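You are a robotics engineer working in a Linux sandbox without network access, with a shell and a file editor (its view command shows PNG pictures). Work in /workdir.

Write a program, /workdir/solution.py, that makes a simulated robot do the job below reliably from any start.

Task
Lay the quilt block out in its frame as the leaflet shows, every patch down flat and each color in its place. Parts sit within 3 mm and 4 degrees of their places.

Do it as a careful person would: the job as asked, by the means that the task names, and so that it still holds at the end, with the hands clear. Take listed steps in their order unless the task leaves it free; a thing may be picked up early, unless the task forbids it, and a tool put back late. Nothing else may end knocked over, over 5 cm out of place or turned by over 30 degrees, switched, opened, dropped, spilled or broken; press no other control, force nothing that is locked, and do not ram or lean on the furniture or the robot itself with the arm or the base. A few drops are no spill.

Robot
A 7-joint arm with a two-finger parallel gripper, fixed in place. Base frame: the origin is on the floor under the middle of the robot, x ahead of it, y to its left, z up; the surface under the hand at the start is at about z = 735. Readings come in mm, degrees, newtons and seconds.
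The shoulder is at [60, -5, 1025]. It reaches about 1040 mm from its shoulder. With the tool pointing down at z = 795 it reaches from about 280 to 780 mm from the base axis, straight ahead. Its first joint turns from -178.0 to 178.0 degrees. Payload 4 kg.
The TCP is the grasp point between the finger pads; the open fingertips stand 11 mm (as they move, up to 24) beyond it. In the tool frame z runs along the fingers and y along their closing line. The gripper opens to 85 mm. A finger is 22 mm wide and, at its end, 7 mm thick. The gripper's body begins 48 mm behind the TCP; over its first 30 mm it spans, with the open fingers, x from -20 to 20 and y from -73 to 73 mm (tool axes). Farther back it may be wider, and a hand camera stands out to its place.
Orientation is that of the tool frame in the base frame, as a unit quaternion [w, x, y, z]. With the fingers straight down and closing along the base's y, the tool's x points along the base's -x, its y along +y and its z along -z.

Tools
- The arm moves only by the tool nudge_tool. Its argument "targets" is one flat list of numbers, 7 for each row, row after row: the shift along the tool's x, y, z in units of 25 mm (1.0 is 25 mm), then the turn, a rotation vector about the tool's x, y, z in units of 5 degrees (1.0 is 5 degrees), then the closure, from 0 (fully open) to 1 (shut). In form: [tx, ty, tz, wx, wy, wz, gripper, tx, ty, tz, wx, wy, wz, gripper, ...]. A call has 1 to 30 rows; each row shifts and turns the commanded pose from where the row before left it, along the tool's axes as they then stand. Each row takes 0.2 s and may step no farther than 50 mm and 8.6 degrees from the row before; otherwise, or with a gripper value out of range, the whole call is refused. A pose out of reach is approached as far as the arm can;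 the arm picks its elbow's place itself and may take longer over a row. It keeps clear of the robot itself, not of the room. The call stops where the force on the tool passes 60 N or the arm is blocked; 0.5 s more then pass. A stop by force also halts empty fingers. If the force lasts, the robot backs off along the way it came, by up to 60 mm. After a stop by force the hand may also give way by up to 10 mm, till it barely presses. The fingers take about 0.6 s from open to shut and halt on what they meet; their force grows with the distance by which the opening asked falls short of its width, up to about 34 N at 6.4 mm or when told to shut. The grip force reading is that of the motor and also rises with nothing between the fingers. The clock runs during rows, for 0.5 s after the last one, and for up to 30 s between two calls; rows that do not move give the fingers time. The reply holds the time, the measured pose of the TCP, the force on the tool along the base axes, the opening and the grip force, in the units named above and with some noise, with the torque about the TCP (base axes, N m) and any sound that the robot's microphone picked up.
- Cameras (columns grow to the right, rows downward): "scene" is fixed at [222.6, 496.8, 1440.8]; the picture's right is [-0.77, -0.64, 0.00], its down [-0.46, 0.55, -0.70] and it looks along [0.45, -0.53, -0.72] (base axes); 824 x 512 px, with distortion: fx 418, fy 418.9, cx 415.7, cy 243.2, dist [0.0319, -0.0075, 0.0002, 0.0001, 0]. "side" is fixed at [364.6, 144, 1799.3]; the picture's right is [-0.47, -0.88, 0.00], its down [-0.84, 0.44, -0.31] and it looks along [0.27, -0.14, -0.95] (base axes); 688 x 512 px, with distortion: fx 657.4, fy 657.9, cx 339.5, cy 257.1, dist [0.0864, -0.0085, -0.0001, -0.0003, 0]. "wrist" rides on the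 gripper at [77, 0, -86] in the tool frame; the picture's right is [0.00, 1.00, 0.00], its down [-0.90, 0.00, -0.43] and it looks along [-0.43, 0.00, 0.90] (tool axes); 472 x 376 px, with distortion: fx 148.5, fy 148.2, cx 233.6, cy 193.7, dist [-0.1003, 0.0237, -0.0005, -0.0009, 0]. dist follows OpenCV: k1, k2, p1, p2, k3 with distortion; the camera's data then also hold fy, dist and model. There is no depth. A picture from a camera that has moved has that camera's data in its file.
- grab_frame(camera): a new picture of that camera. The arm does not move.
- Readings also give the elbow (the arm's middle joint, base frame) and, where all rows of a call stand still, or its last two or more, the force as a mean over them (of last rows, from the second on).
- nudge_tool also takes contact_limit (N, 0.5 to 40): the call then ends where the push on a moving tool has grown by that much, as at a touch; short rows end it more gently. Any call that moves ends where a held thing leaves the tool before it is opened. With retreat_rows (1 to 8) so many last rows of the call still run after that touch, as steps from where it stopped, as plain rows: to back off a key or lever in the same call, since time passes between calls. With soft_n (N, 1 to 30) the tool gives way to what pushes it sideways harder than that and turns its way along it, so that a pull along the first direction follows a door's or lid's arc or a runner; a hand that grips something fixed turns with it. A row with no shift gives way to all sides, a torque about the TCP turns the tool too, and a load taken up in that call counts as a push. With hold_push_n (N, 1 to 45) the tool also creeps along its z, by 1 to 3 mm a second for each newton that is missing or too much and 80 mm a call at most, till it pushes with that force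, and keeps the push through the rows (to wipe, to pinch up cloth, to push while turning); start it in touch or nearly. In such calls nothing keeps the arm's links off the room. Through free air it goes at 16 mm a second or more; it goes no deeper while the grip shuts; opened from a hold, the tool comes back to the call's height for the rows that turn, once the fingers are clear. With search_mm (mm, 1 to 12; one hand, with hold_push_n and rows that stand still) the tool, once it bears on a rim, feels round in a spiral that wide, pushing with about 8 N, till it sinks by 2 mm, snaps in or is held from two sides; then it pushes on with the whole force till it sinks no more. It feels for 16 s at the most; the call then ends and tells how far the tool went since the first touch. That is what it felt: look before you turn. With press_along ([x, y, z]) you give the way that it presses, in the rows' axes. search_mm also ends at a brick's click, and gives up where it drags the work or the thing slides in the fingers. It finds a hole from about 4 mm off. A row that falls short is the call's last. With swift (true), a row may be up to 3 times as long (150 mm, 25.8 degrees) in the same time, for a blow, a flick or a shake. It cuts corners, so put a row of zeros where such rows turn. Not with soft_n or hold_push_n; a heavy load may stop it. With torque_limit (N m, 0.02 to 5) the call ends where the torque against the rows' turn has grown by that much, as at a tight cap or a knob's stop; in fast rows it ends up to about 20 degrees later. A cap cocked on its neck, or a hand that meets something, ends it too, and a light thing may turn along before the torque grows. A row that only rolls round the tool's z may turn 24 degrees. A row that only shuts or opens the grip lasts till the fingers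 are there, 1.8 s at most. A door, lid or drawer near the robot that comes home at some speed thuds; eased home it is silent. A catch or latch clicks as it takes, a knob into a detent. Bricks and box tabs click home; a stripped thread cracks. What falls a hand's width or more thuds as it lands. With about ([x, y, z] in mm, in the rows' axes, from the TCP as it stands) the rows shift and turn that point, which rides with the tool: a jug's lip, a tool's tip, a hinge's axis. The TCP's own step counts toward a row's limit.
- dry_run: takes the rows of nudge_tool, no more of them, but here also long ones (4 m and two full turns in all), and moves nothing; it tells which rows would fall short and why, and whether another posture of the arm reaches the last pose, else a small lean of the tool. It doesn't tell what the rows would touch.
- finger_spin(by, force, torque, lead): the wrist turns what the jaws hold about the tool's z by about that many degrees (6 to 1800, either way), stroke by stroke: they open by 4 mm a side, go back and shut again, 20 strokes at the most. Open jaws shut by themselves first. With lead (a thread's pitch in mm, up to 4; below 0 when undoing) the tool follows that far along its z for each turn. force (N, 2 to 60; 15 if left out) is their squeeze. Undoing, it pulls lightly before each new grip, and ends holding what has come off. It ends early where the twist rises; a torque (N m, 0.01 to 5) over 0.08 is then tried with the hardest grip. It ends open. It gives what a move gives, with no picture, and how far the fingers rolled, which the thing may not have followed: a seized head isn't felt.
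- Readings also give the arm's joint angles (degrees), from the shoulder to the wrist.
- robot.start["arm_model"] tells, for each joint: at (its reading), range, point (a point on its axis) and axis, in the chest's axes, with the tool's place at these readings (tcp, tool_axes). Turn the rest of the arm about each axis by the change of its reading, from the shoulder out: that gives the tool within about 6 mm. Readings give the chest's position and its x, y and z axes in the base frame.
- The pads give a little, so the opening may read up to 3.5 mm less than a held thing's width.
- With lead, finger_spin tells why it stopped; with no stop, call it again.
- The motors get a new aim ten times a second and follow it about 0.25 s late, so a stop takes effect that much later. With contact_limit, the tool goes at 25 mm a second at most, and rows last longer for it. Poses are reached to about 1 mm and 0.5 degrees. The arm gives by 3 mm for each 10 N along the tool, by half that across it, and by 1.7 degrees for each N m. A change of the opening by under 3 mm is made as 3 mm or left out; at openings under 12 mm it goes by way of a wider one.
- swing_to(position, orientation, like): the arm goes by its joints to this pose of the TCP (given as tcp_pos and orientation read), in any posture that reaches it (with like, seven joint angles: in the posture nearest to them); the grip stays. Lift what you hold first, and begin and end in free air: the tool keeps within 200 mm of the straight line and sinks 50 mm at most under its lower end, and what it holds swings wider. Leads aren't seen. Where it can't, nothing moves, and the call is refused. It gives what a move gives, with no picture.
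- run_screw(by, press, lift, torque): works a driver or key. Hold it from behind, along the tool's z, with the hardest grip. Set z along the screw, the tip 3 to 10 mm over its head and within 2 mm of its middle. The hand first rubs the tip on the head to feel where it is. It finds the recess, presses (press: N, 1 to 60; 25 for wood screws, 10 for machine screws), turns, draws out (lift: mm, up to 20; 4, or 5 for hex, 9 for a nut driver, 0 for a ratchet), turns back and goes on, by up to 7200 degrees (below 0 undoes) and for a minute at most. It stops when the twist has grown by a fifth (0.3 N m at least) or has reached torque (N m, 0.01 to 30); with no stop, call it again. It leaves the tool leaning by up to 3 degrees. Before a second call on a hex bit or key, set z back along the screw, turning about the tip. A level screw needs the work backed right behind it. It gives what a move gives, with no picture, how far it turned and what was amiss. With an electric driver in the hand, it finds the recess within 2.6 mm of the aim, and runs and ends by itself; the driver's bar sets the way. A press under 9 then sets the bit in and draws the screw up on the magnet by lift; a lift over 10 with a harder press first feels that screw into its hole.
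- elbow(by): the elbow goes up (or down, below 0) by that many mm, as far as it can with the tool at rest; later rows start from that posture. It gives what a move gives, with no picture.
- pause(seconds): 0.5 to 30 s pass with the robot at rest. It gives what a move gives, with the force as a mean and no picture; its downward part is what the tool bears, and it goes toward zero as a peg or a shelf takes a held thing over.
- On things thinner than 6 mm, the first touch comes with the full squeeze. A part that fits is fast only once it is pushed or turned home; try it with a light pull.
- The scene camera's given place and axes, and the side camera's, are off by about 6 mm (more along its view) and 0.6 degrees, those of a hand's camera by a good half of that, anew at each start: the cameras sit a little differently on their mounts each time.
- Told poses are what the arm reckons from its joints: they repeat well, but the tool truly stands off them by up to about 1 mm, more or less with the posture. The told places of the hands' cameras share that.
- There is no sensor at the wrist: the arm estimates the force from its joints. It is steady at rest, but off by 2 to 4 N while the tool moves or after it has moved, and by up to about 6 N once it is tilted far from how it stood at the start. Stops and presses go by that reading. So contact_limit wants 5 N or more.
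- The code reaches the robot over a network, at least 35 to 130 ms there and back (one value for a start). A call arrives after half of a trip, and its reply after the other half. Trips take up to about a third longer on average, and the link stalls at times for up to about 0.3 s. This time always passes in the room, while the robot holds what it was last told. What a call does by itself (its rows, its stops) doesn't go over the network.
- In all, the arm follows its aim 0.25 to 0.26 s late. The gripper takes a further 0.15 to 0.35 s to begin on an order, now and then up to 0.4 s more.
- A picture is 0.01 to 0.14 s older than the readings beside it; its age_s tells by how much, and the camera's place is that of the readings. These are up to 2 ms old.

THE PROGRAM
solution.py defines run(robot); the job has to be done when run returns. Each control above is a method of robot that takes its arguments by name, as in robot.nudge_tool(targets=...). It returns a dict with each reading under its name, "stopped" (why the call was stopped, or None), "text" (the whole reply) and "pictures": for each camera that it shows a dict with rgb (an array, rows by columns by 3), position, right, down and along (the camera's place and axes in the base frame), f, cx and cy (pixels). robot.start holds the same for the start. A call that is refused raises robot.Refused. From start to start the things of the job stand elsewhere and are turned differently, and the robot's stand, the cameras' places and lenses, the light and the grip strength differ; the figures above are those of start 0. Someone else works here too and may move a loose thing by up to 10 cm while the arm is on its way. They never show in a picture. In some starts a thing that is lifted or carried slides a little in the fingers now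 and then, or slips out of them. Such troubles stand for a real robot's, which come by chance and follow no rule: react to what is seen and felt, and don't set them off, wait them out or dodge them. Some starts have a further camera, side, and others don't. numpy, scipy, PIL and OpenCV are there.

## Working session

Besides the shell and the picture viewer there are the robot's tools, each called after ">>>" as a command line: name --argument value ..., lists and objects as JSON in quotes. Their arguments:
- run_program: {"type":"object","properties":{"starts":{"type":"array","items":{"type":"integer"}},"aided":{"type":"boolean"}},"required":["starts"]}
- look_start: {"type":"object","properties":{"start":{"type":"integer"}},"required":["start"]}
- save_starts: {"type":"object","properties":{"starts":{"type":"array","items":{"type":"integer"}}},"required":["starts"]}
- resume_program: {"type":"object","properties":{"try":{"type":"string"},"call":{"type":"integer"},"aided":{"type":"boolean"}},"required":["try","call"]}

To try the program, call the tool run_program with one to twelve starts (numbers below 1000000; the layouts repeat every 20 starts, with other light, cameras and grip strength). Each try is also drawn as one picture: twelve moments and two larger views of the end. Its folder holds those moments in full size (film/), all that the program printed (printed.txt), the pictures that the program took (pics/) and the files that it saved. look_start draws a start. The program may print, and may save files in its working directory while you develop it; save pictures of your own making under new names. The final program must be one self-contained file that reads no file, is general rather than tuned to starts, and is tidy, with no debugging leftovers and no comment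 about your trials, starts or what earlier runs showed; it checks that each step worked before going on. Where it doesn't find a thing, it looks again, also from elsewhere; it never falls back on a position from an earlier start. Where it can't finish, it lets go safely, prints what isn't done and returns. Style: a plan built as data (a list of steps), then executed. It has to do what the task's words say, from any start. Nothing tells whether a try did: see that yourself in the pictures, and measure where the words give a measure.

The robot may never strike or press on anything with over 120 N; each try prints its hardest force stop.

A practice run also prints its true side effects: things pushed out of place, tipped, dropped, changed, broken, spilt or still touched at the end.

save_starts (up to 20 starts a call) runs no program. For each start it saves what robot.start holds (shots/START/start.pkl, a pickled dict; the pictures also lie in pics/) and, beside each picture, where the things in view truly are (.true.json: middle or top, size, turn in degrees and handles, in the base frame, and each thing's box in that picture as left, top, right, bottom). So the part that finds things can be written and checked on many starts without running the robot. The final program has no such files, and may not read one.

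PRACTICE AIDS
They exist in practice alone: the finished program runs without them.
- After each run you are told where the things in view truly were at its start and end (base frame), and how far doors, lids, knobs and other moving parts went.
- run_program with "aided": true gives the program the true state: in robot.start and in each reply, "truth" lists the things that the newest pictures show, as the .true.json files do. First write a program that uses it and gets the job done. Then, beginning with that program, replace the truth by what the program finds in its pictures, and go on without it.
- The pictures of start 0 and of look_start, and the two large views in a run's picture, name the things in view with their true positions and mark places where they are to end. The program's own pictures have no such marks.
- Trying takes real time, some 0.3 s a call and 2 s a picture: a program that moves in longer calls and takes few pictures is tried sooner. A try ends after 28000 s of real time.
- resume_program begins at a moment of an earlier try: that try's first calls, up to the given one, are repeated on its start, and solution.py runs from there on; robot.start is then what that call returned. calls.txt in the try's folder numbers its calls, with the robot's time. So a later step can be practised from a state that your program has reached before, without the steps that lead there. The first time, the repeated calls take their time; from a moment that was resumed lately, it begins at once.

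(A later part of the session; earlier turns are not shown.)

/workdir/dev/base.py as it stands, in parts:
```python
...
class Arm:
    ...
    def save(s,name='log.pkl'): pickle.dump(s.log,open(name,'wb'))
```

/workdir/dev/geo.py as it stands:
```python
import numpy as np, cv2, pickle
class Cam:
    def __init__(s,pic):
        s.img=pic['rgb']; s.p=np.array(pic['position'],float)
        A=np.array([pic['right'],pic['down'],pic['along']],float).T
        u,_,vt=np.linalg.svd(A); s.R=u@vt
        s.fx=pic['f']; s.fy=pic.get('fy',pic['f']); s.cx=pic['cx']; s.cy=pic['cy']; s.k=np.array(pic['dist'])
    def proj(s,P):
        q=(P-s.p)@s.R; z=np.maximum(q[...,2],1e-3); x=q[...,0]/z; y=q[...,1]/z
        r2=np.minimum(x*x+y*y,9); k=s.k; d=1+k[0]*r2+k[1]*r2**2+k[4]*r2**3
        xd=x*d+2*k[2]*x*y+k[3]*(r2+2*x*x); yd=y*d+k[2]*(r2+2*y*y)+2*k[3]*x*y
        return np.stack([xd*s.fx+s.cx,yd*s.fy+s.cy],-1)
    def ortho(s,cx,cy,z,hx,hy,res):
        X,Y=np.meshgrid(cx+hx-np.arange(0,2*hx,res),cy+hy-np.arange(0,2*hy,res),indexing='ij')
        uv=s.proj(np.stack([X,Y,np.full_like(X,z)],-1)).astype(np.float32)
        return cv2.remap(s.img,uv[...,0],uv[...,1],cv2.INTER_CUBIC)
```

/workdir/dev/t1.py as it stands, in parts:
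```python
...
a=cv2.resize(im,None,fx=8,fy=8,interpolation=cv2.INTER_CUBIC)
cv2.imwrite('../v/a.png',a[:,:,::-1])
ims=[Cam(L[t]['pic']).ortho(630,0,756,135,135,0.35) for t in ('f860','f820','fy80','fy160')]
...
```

```bash
cd /workdir; cut -c1-190 runs/003_start0/printed.txt | awk 'NR<28 || /short|stop|contact|touch/ || (NR>74 && NR<110)'
```

```text
go [560.   0. 950.] 60 err [-0.2 -1.5  0.4] [ 0.06 -0.1  -0.16] None [10.8, 30.6, 17.9, 84.3, -9.9, 66.5, -111.4] 3.0 [0.7, 0.9, 1.7] 85.1
  pause [560.   0. 950.] 60 err [-0.2 -1.4  0.3] [ 0.06 -0.1  -0.16] None [10.8, 30.6, 17.9, 84.3, -9.9, 66.5, -111.4] 4.1 [0.6, 0.9, 1.6] 85.1
  pause [560.   0. 950.] 60 err [-0.2 -1.4  0.4] [ 0.06 -0.1  -0.16] None [10.8, 30.6, 17.9, 84.3, -9.9, 66.5, -111.4] 5.2 [0.6, 1.0, 1.7] 85.1
  pause [560.   0. 950.] 60 err [-0.2 -1.4  0.4] [ 0.06 -0.1  -0.16] None [10.8, 30.6, 17.9, 84.3, -9.9, 66.5, -111.4] 6.3 [0.6, 1.0, 1.6] 85.1
  pause [560.   0. 950.] 60 err [-0.2 -1.4  0.4] [ 0.06 -0.1  -0.16] None [10.8, 30.6, 17.9, 84.3, -9.9, 66.5, -111.4] 7.4 [0.6, 0.9, 1.7] 85.1
grip 0.7 25.5 0.0 9.6
go [630.   0. 880.] 60 err [ 0.5 -0.4 -0.3] [ 0.    0.   -0.25] None [8.7, 43.9, 16.9, 73.6, -13.0, 64.4, -110.8] 10.8 [-0.1, 0.2, 0.5] 25.5
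  pause [630.   0. 880.] 60 err [-0.2 -0.2  0.1] [ 0.06 -0.1  -0.1 ] None [8.7, 43.7, 16.9, 74.0, -13.0, 64.1, -110.8] 12.2 [0.9, 0.4, -0.3] 25.5
go [630.   0. 820.] 60 err [ 0.2 -0.3  0.2] [ 0.06 -0.1  -0.1 ] None [8.5, 48.1, 16.2, 77.4, -14.5, 56.4, -109.6] 13.3 [-1.6, -0.5, -0.1] 25.5
  pause [630.   0. 820.] 60 err [ 0.  -0.1  0.4] [ 0.06 -0.1  -0.1 ] None [8.5, 48.0, 16.2, 77.5, -14.5, 56.4, -109.6] 14.7 [-0.8, -0.6, -0.3] 25.5
go [630.   0. 800.] 90 err [ 0.1 -0.3 -0.9] [0.   0.16 0.16] None [4.4, 49.5, 8.5, 77.8, -8.1, 53.4, -83.9] 16.2 [-0.4, 0.7, 1.1] 25.5
  pause [630.   0. 800.] 90 err [0.  0.1 0. ] [0. 0. 0.] None [4.5, 49.4, 8.6, 77.9, -8.1, 53.3, -84.0] 17.6 [0.4, 1.3, 0.8] 25.5
go [660.  40. 800.] 135 err [ 0.6 -0.1  0.4] [ 0.06 -0.15  0.08] None [2.0, 53.1, -3.3, 69.4, 2.9, 57.4, -50.4] 19.7 [0.3, 1.4, 1.6] 25.5
  pause [660.  40. 800.] 135 err [ 0.5 -0.7  0.2] [ 0.06 -0.15 -0.03] None [2.0, 53.0, -3.2, 69.5, 2.9, 57.4, -50.5] 21.1 [0.5, 1.4, 1.4] 25.5
go [630.   0. 820.] 180 err [0.4 0.3 0. ] [-0.   -0.11  0.11] None [-7.7, 48.8, -14.4, 76.6, 13.0, 56.1, -9.1] 23.0 [0.8, 0.8, 1.1] 25.5
  pause [630.   0. 820.] 180 err [0.3 0.2 0. ] [ 0.    0.   -0.11] None [-7.7, 48.9, -14.3, 76.5, 13.0, 56.2, -9.2] 24.4 [0.3, 0.7, 0.7] 25.5
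go [560.   0. 795.] 180 err [ 0.1 -0.2  0.6] [-0.   -0.34 -0.11] None [-9.3, 43.7, -14.7, 94.1, 14.7, 43.8, -12.2] 25.6 [2.1, 2.0, 1.9] 25.5
  pause [560.   0. 795.] 180 err [ 0.3 -0.2 -0.2] [-0.   -0.11 -0.11] None [-9.4, 44.0, -14.8, 93.8, 14.8, 44.1, -12.2] 27.0 [0.8, 2.1, 0.3] 25.5
go [630.   0. 880.] 225 err [ 0.5 -0.3  0. ] [-0.17 -0.19  0.03] None [-14.1, 46.7, -27.7, 72.5, 22.0, 65.9, 29.9] 29.0 [-0.3, 1.8, -0.4] 25.5
  pause [630.   0. 880.] 225 err [ 0.2 -0.3  0.2] [-0.17 -0.19 -0.23] None [-14.1, 46.6, -27.7, 72.7, 21.9, 65.7, 29.7] 30.4 [-0.4, 1.7, -0.3] 25.5
go [630.   0. 820.] 270 err [ 0.6  0.3 -0.9] [0. 0. 0.] None [-18.1, 53.5, -35.9, 75.8, 32.7, 61.0, 67.5] 32.4 [0.7, 1.3, 1.5] 25.5
  pause [630.   0. 820.] 270 err [ 0.7  0.3 -0.3] [ 0.    0.   -0.16] None [-18.1, 53.4, -35.9, 75.9, 32.6, 61.0, 67.3] 33.8 [1.0, 1.6, 1.5] 25.5
go [600. -30. 795.] 310 err [0.3 0.1 0. ] [ 0.06 -0.15  0.1 ] None [-27.0, 55.7, -44.8, 84.0, 43.2, 58.2, 101.6] 35.5 [1.3, 3.0, 1.8] 25.5
  pause [600. -30. 795.] 310 err [ 0.2  0.1 -0.1] [ 0.01 -0.26 -0.05] None [-26.9, 55.7, -44.7, 84.1, 43.2, 58.2, 101.4] 36.9 [2.2, 2.5, 1.0] 25.5
go [600.   0. 850.] 180 err [ 0.1 -0.2 -0.4] [ 0.11 -0.11 -0.11] None [-8.4, 43.0, -14.4, 82.4, 11.7, 55.9, -8.9] 41.0 [0.7, 0.8, -1.0] 25.5
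go [560. 215. 815.] 90 err [ 0.9  0.1 -0.6] [ 0.08 -0.08  0.  ] None [28.8, 45.4, 9.9, 83.8, -9.0, 51.5, -106.1] 44.1 [-0.4, 0.4, 2.3] 25.5
  pause [560. 215. 815.] 90 err [ 0.9  0.  -0.7] [-0.   -0.16 -0.16] None [28.9, 45.4, 10.0, 83.7, -9.0, 51.5, -106.3] 45.6 [0.0, 0.9, 3.1] 25.5
go [480. -60. 815.] 180 err [-0.3 -0.4 -0.7] [-0.34 -0.23 -0.11] None [-45.0, 50.7, -60.3, 107.8, 54.6, 56.1, -41.1] 145.6 [1.0, 0.2, 2.3] 25.5
grip 0.86 11.5 0.0 146.6
go [480. -60. 780.] 180 err [-0.7 -0.3 -0.9] [-0.11  0.   -0.11] None [-43.4, 54.3, -57.2, 109.1, 59.2, 52.7, -44.3] 147.6 [0.2, 0.9, 0.8] 11.5
  pause [480. -60. 780.] 180 err [-0.5 -0.6 -0.4] [-0.11 -0.11 -0.11] None [-43.4, 54.2, -57.2, 109.1, 59.2, 52.7, -44.3] 148.7 [0.2, 0.9, 0.8] 11.5
go [480. -60. 755.] 180 err [-0.3 -0.5 12.9] [-0.11  0.   -0.11] stopped in row 8: the force on the tool changed by as much as was asked; the commanded pose now lies on the row's line, as fa
t: 150.9
tcp_pos: [479.7, -60.5, 767.9]
orientation: [0.001, 1.0, -0.001, 0.0]
ft_force: [2.2, 3.1, 3.4]
wrist_torque: [-0.24, 0.22, 0.11]
width: 11.5
grip_force: 0.0
joint angles: [-42.7, 55.1, -55.7, 109.3, 60.5, 51.4, -45.2]
elbow: [306.0, -238.1, 1270.1]
joints allow a turn about the tool's z of: [240.0, -230.0]
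chest position: [-0.1, -0.2, 1024.7]
chest axes: [[1.0, 0.0, 0.0], [0.0, 1.0, 0.0], [0.0, 0.0, 1.0]]
stopped in row 8: the force on the tool changed by as much as was asked; the commanded pose now lies on the row's line, as far along as the tool got
  pause [479.7 -60.5 767.9] 180 err [ 0.1 -0.1  0. ] [-0.11 -0.11  0.  ] None [-42.7, 55.1, -55.7, 109.4, 60.5, 51.3, -45.2] 152.0 [2.4, 3.0, 2.8] 11.5
  pause [479.7 -60.5 767.9] 180 err [ 0.1 -0.1  0. ] [-0.11 -0.11  0.  ] None [-42.7, 55.1, -55.7, 109.4, 60.5, 51.3, -45.2] 153.1 [2.3, 3.0, 2.8] 11.5
  pause [479.7 -60.5 767.9] 180 err [ 0.1 -0.1  0. ] [-0.11 -0.11  0.  ] None [-42.7, 55.1, -55.7, 109.4, 60.5, 51.3, -45.2] 154.6 [2.2, 3.0, 2.9] 11.5
go [480. -60. 800.] 180 err [ 0.3 -0.1 -0.1] [-0.23 -0.11 -0.23] None [-44.1, 51.9, -58.6, 108.3, 56.0, 54.4, -42.1] 155.6 [-0.8, -0.4, -1.2] 11.5
  pause [480. -60. 800.] 180 err [ 0.2  0.1 -0.5] [-0.11 -0.11 -0.11] None [-44.1, 52.0, -58.6, 108.3, 56.0, 54.4, -42.1] 156.7 [-0.6, -0.3, -1.1] 11.5
  pause [480. -60. 800.] 180 err [ 0.2  0.  -0.4] [-0.23 -0.11 -0.11] None [-44.1, 52.0, -58.6, 108.3, 56.0, 54.4, -42.1] 157.8 [-0.7, -0.3, -1.0] 11.5
go [480.3 -60.  800. ] 180 err [-0.1  0.1 -0.5] [-0.23 -0.11 -0.11] None [-44.1, 52.0, -58.6, 108.3, 56.0, 54.4, -42.1] 158.6 [-0.7, -0.4, -1.1] 11.5
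  pause [480.3 -60.  800. ] 180 err [-0.1  0.  -0.5] [-0.23 -0.11 -0.11] None [-44.1, 52.0, -58.6, 108.3, 56.0, 54.4, -42.1] 159.7 [-0.6, -0.4, -1.2] 11.5
go [480.6 -60.  800. ] 180 err [-0.4  0.1 -0.5] [-0.23 -0.11 -0.11] None [-44.1, 52.0, -58.6, 108.3, 56.0, 54.4, -42.1] 160.6 [-0.6, -0.4, -1.1] 11.5
  pause [480.6 -60.  800. ] 180 err [-0.4  0.1 -0.5] [-0.23 -0.11 -0.11] None [-44.1, 52.0, -58.6, 108.3, 56.0, 54.4, -42.1] 161.7 [-0.7, -0.4, -1.1] 11.5
go [480.9 -60.  800. ] 180 err [-0.  -0.1 -0.4] [-0.11  0.   -0.11] None [-44.0, 52.1, -58.5, 108.0, 56.0, 54.5, -41.9] 162.4 [-0.3, 0.5, -1.1] 11.5
  pause [480.9 -60.  800. ] 180 err [ 0.1 -0.4 -0.1] [-0.23 -0.11 -0.11] None [-44.0, 52.0, -58.5, 108.1, 56.0, 54.5, -41.9] 163.6 [-0.3, 0.7, -1.1] 11.5
go [480.6 -60.  800. ] 180 err [ 0.3 -0.3 -0.1] [-0.23 -0.11 -0.11] None [-44.0, 52.0, -58.5, 108.1, 56.0, 54.5, -41.9] 164.4 [-0.4, 0.7, -1.1] 11.5
  pause [480.6 -60.  800. ] 180 err [ 0.4 -0.3 -0.1] [-0.23 -0.11 -0.11] None [-44.0, 52.0, -58.5, 108.1, 56.0, 54.5, -41.9] 165.5 [-0.3, 0.7, -1.1] 11.5
go [480.3 -60.  800. ] 180 err [ 0.7 -0.3 -0.1] [-0.23 -0.11 -0.11] None [-44.0, 52.0, -58.5, 108.1, 56.0, 54.5, -41.9] 166.3 [-0.3, 0.7, -1.1] 11.5
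  pause [480.3 -60.  800. ] 180 err [ 0.7 -0.3 -0.1] [-0.23 -0.11 -0.11] None [-44.0, 52.0, -58.5, 108.1, 56.0, 54.5, -41.9] 167.4 [-0.4, 0.7, -1.1] 11.5
go [481.3 -60.  800. ] 180 err [-0.3 -0.3 -0.1] [-0.23 -0.11 -0.11] None [-44.0, 52.0, -58.5, 108.1, 56.0, 54.5, -41.9] 168.2 [-0.3, 0.7, -1.1] 11.5
```

```bash
cd /workdir/dev; cat > ba1.py <<'EOF'
from geo import *
from scipy.spatial.transform import Rotation as Rot
from scipy.optimize import least_squares
from scipy.ndimage import gaussian_filter1d, map_coordinates
import copy,sys
L=[e for e in pickle.load(open('../runs/003_start0/log.pkl','rb')) if e['tag'][0]=='f']
cams=[Cam(e['pic']) for e in L]
for e,c in zip(L,cams): print(e['tag'],(e['R'].T@(c.p-e['p'])).round(2),(e['R'].T@c.R)[:,2].round(4),(e['R'].T@c.R)[:,0].round(4))
names=['x','y','yaw','zf','a','d','apex','end','out','inn','zr','wall']
g0=np.array([630,0,0,756,58,58,81.5,62,120,104,764,104.])
def model(g):
    x,y,yaw,zf,a,d,apex,end,out,inn,zr,wall=g
    P=[];T=[];K=[]
    def add(p,t,k,z): P.append(np.c_[p,np.full(len(p),z)]);T.append(np.c_[t,np.zeros(len(p))]);K.append(np.full(len(p),k))
    s=np.r_[np.arange(-95,-66,4),np.arange(-50,-8,4),np.arange(10,51,4),np.arange(70,96,4)]*1.
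    add(np.c_[s,s*0+a],np.c_[s*0+1,s*0],0,zf)
    s=np.linspace(.12,.88,14); add(np.c_[s*d,(1-s)*d],np.c_[s*0+1,s*0-1]/2**.5,0,zf)
    R=(58**2+(apex-end)**2)/2/(apex-end); s=np.arange(-50,51,4.); th=np.arcsin(s/R)
    add(np.c_[s,apex-R+R*np.cos(th)],np.c_[np.cos(th),-np.sin(th)],0,zf)
    s=np.arange(-112,113,4.); add(np.c_[s,s*0+out],np.c_[s*0+1,s*0],1,zr)
    P=np.vstack(P);T=np.vstack(T);K=np.concatenate(K)
    Rs=[Rot.from_euler('z',yaw+90*i,degrees=True).as_matrix() for i in range(4)]
    return np.vstack([P@R.T for R in Rs])+[x,y,0],np.vstack([T@R.T for R in Rs]),np.tile(K,4)
def moved(c,m,d):
    c=copy.copy(c); c.p=c.p+c.R@m[:3]+d[:3]; c.R=Rot.from_rotvec(np.radians(d[3:])).as_matrix()@c.R@Rot.from_rotvec(np.radians(m[3:6])).as_matrix()
    c.fx*=1+m[6];c.fy*=1+m[6];c.cx+=m[7];c.cy+=m[8]
    return c
def measure(c,g,rad):
    P,T,K=model(g); uv=c.proj(P); t=c.proj(P+T*.5)-uv; t/=np.linalg.norm(t,axis=1)[:,None]; n=np.c_[t[:,1],-t[:,0]]
    s=np.arange(-rad-4,rad+4.01,.25); w=np.arange(-2,2.1,1)
    G=(uv[:,None,None]+n[:,None,None]*s[None,:,None,None]+t[:,None,None]*w[None,None,:,None]).astype(np.float32)
    im=c.img.astype(np.float32)
    pr=cv2.remap(im,G[...,0].reshape(len(P),-1),G[...,1].reshape(len(P),-1),cv2.INTER_CUBIC).reshape(len(P),len(s),5,3).mean(2)
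    lum=pr.mean(2); ch=pr[...,0]-pr[...,2]
    ridge=gaussian_filter1d(np.log(lum+5),4,axis=1,order=2)*16
    step=np.abs(gaussian_filter1d(ch,4,axis=1,order=1))*4
    sc=np.where(K[:,None]==0,ridge/0.012,step/5); sc[:,:16]=0; sc[:,-16:]=0
    i=sc.argmax(1); r=np.arange(len(P)); i=np.clip(i,1,len(s)-2)
    off=s[i]+.25*(sc[r,i-1]-sc[r,i+1])/(2*(sc[r,i-1]-2*sc[r,i]+sc[r,i+1])-1e-9)
    ok=(sc[r,i]>1)&(lum.min(1)>45)&(uv[:,0]>8)&(uv[:,0]<464)&(uv[:,1]>8)&(uv[:,1]<300)&(abs(off)<rad-.3)
    return ok,uv+n*off[:,None],n
x=np.r_[g0,np.zeros(9),np.zeros(6*len(cams))]
intr=float(sys.argv[1])
sig=np.r_[[10,10,2,5,3,3,3,3,2,1,.01,1],[3,3,3,.4,.4,.4,.01*intr,1*intr,1*intr],np.tile([.5,.5,.5,.08,.08,.08],len(cams))]
x0=x.copy()
for rad in (8,6,3,2,2):
    M=[measure(moved(c,x[12:21],x[21+6*i:27+6*i]),x[:12],rad) for i,c in enumerate(cams)]
    def res(x,raw=False):
        P,T,K=model(x[:12]); r=[]
        for i,c in enumerate(cams):
            ok,q,n=M[i]; r.append(((moved(c,x[12:21],x[21+6*i:27+6*i]).proj(P[ok])-q[ok])*n[ok]).sum(1))
        if raw: return r,[K[m[0]] for m in M]
        r=np.concatenate(r)/(.1*rad); r=np.sign(r)*np.sqrt(4*np.log1p(r*r/4))
        return np.r_[r,(x-x0)/sig]
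    x=least_squares(res,x,x_scale=sig).x
    r,k=res(x,True); r=np.concatenate(r);k=np.concatenate(k); print(rad,len(r),np.median(abs(r[k==0])),np.median(abs(r[k==1])))
print(dict(zip(names,x[:12].round(2)))); print(x[12:21].round(3)); print(x[21:].reshape(-1,6).round(2))
np.save('mount0.npy',x[12:21])
EOF
time python3 ba1.py 1; python3 ba1.py 0.001 | tail -12
```

```text
f0 [ 76.7    0.1  -86.33] [-4.296e-01  2.000e-04  9.030e-01] [-3.e-04  1.e+00 -4.e-04]
f1 [ 76.81   0.27 -86.43] [-4.296e-01 -2.000e-04  9.030e-01] [-6.e-04  1.e+00 -1.e-04]
f2 [ 76.9   0.  -86.2] [-0.4299  0.0014  0.9029] [-0.      1.     -0.0016]
f3 [ 76.81   0.23 -86.22] [-4.316e-01 -3.000e-04  9.020e-01] [-2.e-04  1.e+00  2.e-04]
f4 [ 7.67e+01  5.00e-02 -8.59e+01] [-4.308e-01  6.000e-04  9.025e-01] [ 3.e-04  1.e+00 -5.e-04]
f5 [ 76.97  -0.15 -86.45] [-4.319e-01  2.000e-04  9.019e-01] [5.e-04 1.e+00 0.e+00]
f6 [ 77.1   -0.2  -86.38] [-4.317e-01  4.000e-04  9.020e-01] [0.001 1.    0.   ]
f7 [ 76.8   -0.32 -86.2 ] [-4.315e-01 -4.000e-04  9.021e-01] [-1.e-04  1.e+00  4.e-04]
f8 [ 7.675e+01 -5.000e-02 -8.641e+01] [-0.4295 -0.0019  0.903 ] [-0.0011  1.      0.0016]
8 3424 0.10127658052750727 0.08947972748372557
6 3484 0.088707581191532 0.08594024073612322
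3 3522 0.08391151131678079 0.08270651938267201
2 3541 0.08267628251453699 0.08175245033637493
2 3541 0.0827402259784662 0.0810907403854074
{'x': np.float64(629.95), 'y': np.float64(-0.2), 'yaw': np.float64(-0.21), 'zf': np.float64(758.01), 'a': np.float64(56.94), 'd': np.float64(56.99), 'apex': np.float64(79.98), 'end': np.float64(59.03), 'out': np.float64(119.95), 'inn': np.float64(104.0), 'zr': np.float64(764.0), 'wall': np.float64(104.0)}
[ 0.81  -3.028  1.583  0.126  0.077 -0.23   0.007 -0.431 -0.082]
[[-0.44  0.08  0.07  0.01 -0.2  -0.03]
 [ 0.08  0.03 -0.24  0.07 -0.17 -0.01]
 [ 0.08  0.02 -0.03  0.06 -0.15 -0.02]
 [ 0.26  0.02 -0.09  0.01 -0.06  0.01]
 [-0.06 -0.07  0.32  0.02 -0.15  0.  ]
 [ 0.2   0.16 -0.14 -0.02 -0.07 -0.02]
 [-0.08 -0.11  0.22  0.01 -0.16  0.04]
 [-0.1  -0.2   0.1   0.05 -0.19  0.02]
 [ 0.07  0.07 -0.29  0.04 -0.21  0.02]]
2 3539 0.09114167458746557 0.08929212709464268
{'x': np.float64(629.98), 'y': np.float64(-0.17), 'yaw': np.float64(-0.22), 'zf': np.float64(757.85), 'a': np.float64(57.13), 'd': np.float64(57.18), 'apex': np.float64(80.24), 'end': np.float64(59.38), 'out': np.float64(120.22), 'inn': np.float64(104.0), 'zr': np.float64(764.0), 'wall': np.float64(104.0)}
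[ 1.1   -2.712  2.239  0.246  0.117 -0.235  0.    -0.    -0.   ]
[[-0.41  0.24 -0.09  0.06 -0.21 -0.03]
 [ 0.11 -0.01 -0.25  0.09 -0.16 -0.01]
 [ 0.01 -0.11  0.01  0.06 -0.17 -0.03]
 [ 0.41  0.13 -0.   -0.01 -0.09 -0.01]
 [ 0.05 -0.13  0.28  0.03 -0.13  0.01]
 [ 0.05  0.11 -0.02  0.02 -0.13 -0.02]
 [-0.23 -0.18  0.12 -0.05 -0.18  0.06]
 [ 0.06 -0.09  0.07  0.03 -0.17  0.01]
 [-0.04  0.05 -0.19  0.06 -0.18  0.01]]/workdir/dev/ba1.py:35: RuntimeWarning: invalid value encountered in log
  ridge=gaussian_filter1d(np.log(lum+5),4,axis=1,order=2)*16

real	0m3.560s
user	0m5.887s
sys	0m0.187s
/workdir/dev/ba1.py:35: RuntimeWarning: invalid value encountered in log
  ridge=gaussian_filter1d(np.log(lum+5),4,axis=1,order=2)*16
```

```bash
cd /workdir/dev; cat >> ba1.py <<'EOF'
import matplotlib; matplotlib.use('Agg'); import matplotlib.pyplot as plt
fig,ax=plt.subplots(3,4,figsize=(20,13)); ax=ax.ravel(); j=0
g=x[:12]
for i in (1,4,7):
    c=moved(cams[i],x[12:21],x[21+6*i:27+6*i])
    for k in range(4):
        R=Rot.from_euler('z',g[2]+90*k,degrees=True).as_matrix()
        s=np.arange(92,128,.1); w=np.r_[np.arange(-90,-62,1.),np.arange(-50,-30,1.)]
        S,W=np.meshgrid(s,w); P=np.stack([W,S,S*0+764],-1)@R.T+[g[0],g[1],0]
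        uv=c.proj(P).astype(np.float32); pr=np.median(cv2.remap(c.img.astype(np.float32),uv[...,0],uv[...,1],cv2.INTER_CUBIC),0)
        cl=R.T@(c.p-[g[0],g[1],764])
        for ch,col in enumerate('rgb'): ax[j].plot(s,pr[:,ch],col)
        ax[j].plot(s,pr[:,0]-pr[:,2],'k')
        ax[j].set_title('cam across %.0f height %.0f wall %.1f'%(cl[1],cl[2],6*(102-cl[1])/(cl[2]+6))); ax[j].set_xticks(range(92,128,2)); ax[j].grid(); j+=1
plt.tight_layout(); plt.savefig('../v/a.png',dpi=80)
EOF
python3 ba1.py 1 2>&1 | tail -3
```

```text
    import matplotlib; matplotlib.use('Agg'); import matplotlib.pyplot as plt
    ^^^^^^^^^^^^^^^^^
ModuleNotFoundError: No module named 'matplotlib'
```

```bash
cd /workdir/dev; cat > plot.py <<'EOF'
import numpy as np, cv2
def plot(x,ys,title='',w=460,h=330,step=2,yr=(0,220)):
    im=np.full((h,w,3),255,np.uint8); X=lambda v:(v-x[0])/(x[-1]-x[0])*(w-1); Y=lambda v:h-15-(v-yr[0])/(yr[1]-yr[0])*(h-30)
    for t in np.arange(np.ceil(x[0]/step)*step,x[-1],step):
        cv2.line(im,(int(X(t)),0),(int(X(t)),h),(215,215,215)); cv2.putText(im,'%g'%t,(int(X(t))-8,h-3),0,.3,(0,0,0))
    for y,c in zip(ys,[(0,0,255),(0,160,0),(255,0,0),(0,0,0),(0,160,200)]):
        cv2.polylines(im,[(np.c_[X(x),Y(y)]*16).astype(np.int32)],False,c,1,cv2.LINE_AA,4)
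    cv2.putText(im,title,(5,14),0,.45,(0,0,0)); cv2.rectangle(im,(0,0),(w-1,h-1),0); return im
def grid(ims,cols,out=None):
    ims=list(ims)
    while len(ims)%cols: ims.append(ims[0]*0)
    g=np.vstack([np.hstack(ims[i:i+cols]) for i in range(0,len(ims),cols)])
    if out: cv2.imwrite(out,g)
    return g
EOF
python3 - <<'EOF'
s=open('ba1.py').read()
s=s.replace("import matplotlib; matplotlib.use('Agg'); import matplotlib.pyplot as plt\nfig,ax=plt.subplots(3,4,figsize=(20,13)); ax=ax.ravel(); j=0","from plot import *\nims=[]")
s=s[:s.index("        for ch,col in enumerate('rgb')")]+"        ims.append(plot(s,list(pr.T)+[pr[:,0]-pr[:,2]],'cam across %.0f height %.0f wall %.1f'%(cl[1],cl[2],6*(102-cl[1])/(cl[2]+6))))\ngrid(ims,4,'../v/a.png')\n"
open('ba1.py','w').write(s)
EOF
python3 ba1.py 1 2>&1 | tail -1
```

```text
 [ 0.07  0.07 -0.29  0.04 -0.21  0.02]]
```

View /workdir/v/a.png

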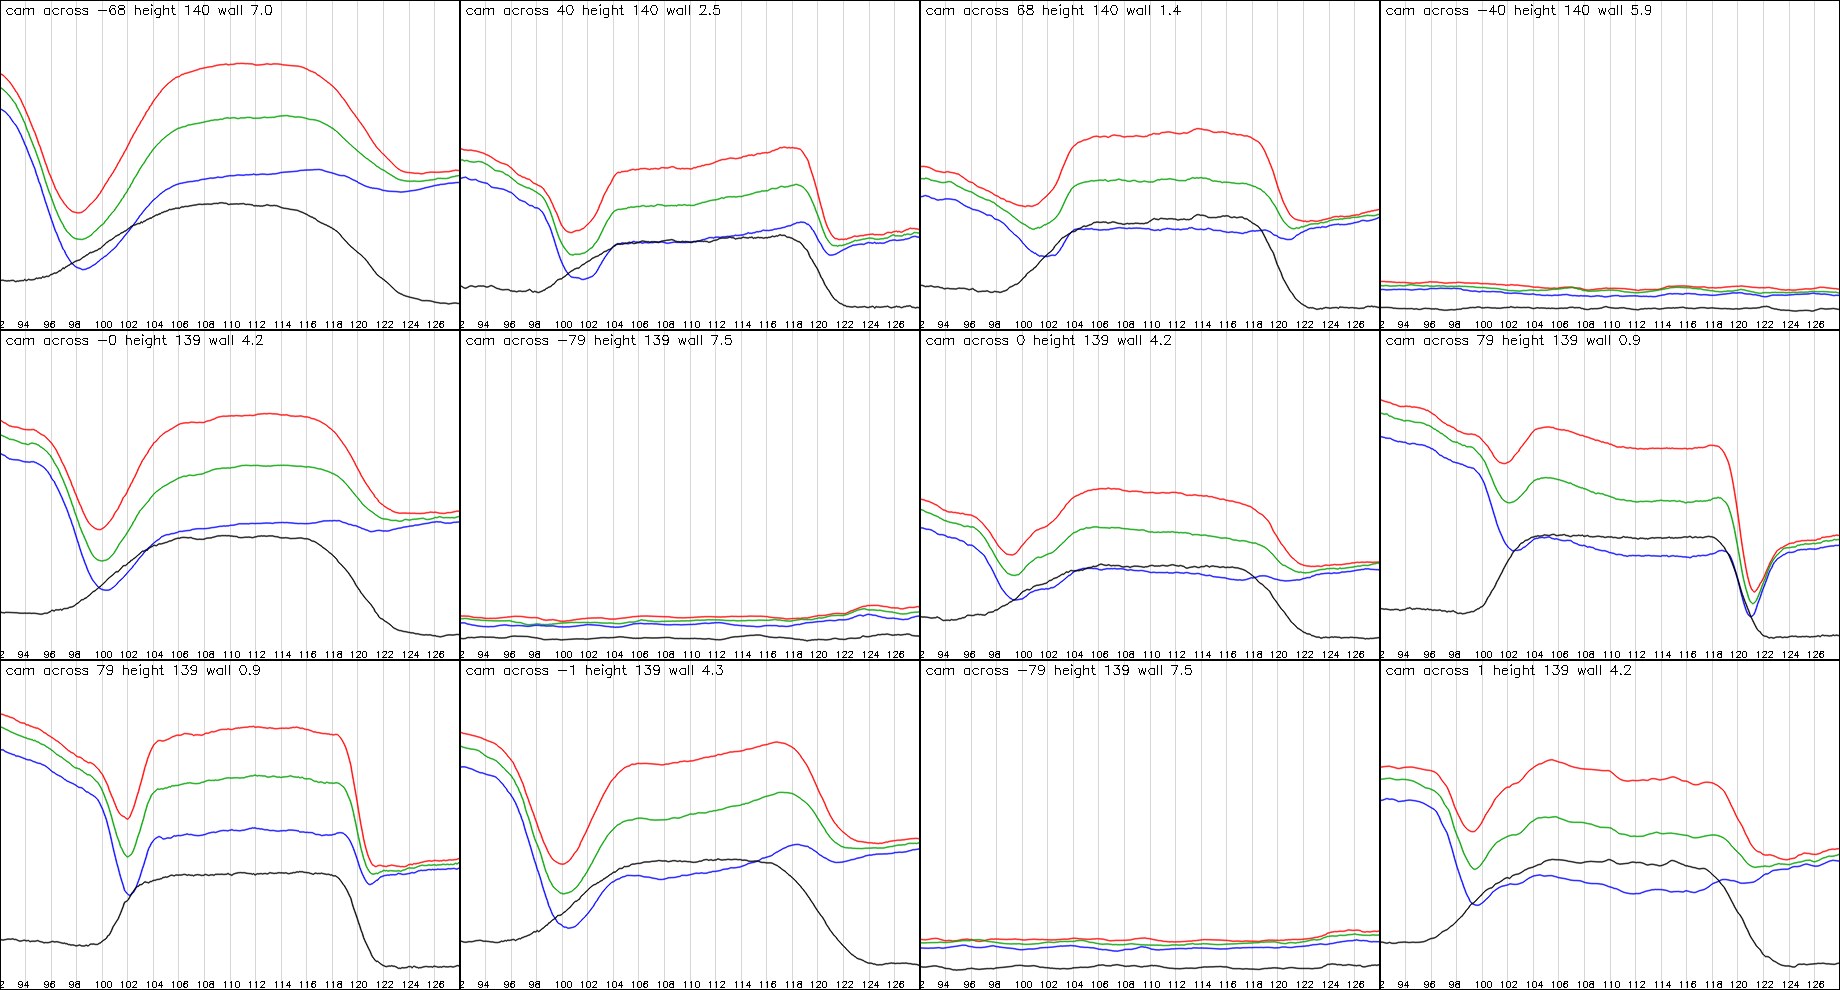

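```bash
cd /workdir/dev; cat > t2.py <<'EOF'
from geo import *
from plot import *
from scipy.spatial.transform import Rotation as Rot
import copy
m=np.load('mount0.npy')
def moved(c,m,d):
    c=copy.copy(c); c.p=c.p+c.R@m[:3]+d[:3]; c.R=Rot.from_rotvec(np.radians(d[3:])).as_matrix()@c.R@Rot.from_rotvec(np.radians(m[3:6])).as_matrix()
    c.fx*=1+m[6];c.fy*=1+m[6];c.cx+=m[7];c.cy+=m[8]
    return c
L={e['tag']:e for e in pickle.load(open('../runs/003_start0/log.pkl','rb'))}
C={t:moved(Cam(e['pic']),m,np.array([0,0,0,0,-.15,0])) for t,e in L.items()}
ims=[]
for t,(x,y) in [('p560_215_180',(596,215)),('p680_215_180',(745,215)),('p560_340_180',(656,316)),('p660_340_180',(750,335)),('p660_-360_180',(742,-360)),('p560_-360_180',(640,-325))]:
    im=np.ascontiguousarray(C[t].ortho(x,y,749,45,65,0.15)[:,:,::-1]); print(t,C[t].p)
    for k in range(-60,61,10):
        for j in range(-40,41,10): cv2.circle(im,(int((65-k)/.15),int((45-j)/.15)),2 if (k or j) else 4,(0,255,0),-1)
    ims.append(im)
grid(ims,2,'../v/a.png')
EOF
python3 t2.py
```

```text
p560_215_180 [638.8610777  213.78389509 898.67647008]
p680_215_180 [760.04150724 213.67496617 897.76444683]
p560_340_180 [639.55656183 338.67475404 898.47581089]
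p660_340_180 [739.74855075 338.49333592 897.76423381]
p660_-360_180 [ 738.54241031 -361.71473871  898.36203639]
p560_-360_180 [ 637.95365271 -360.92438686  898.57335727]
```

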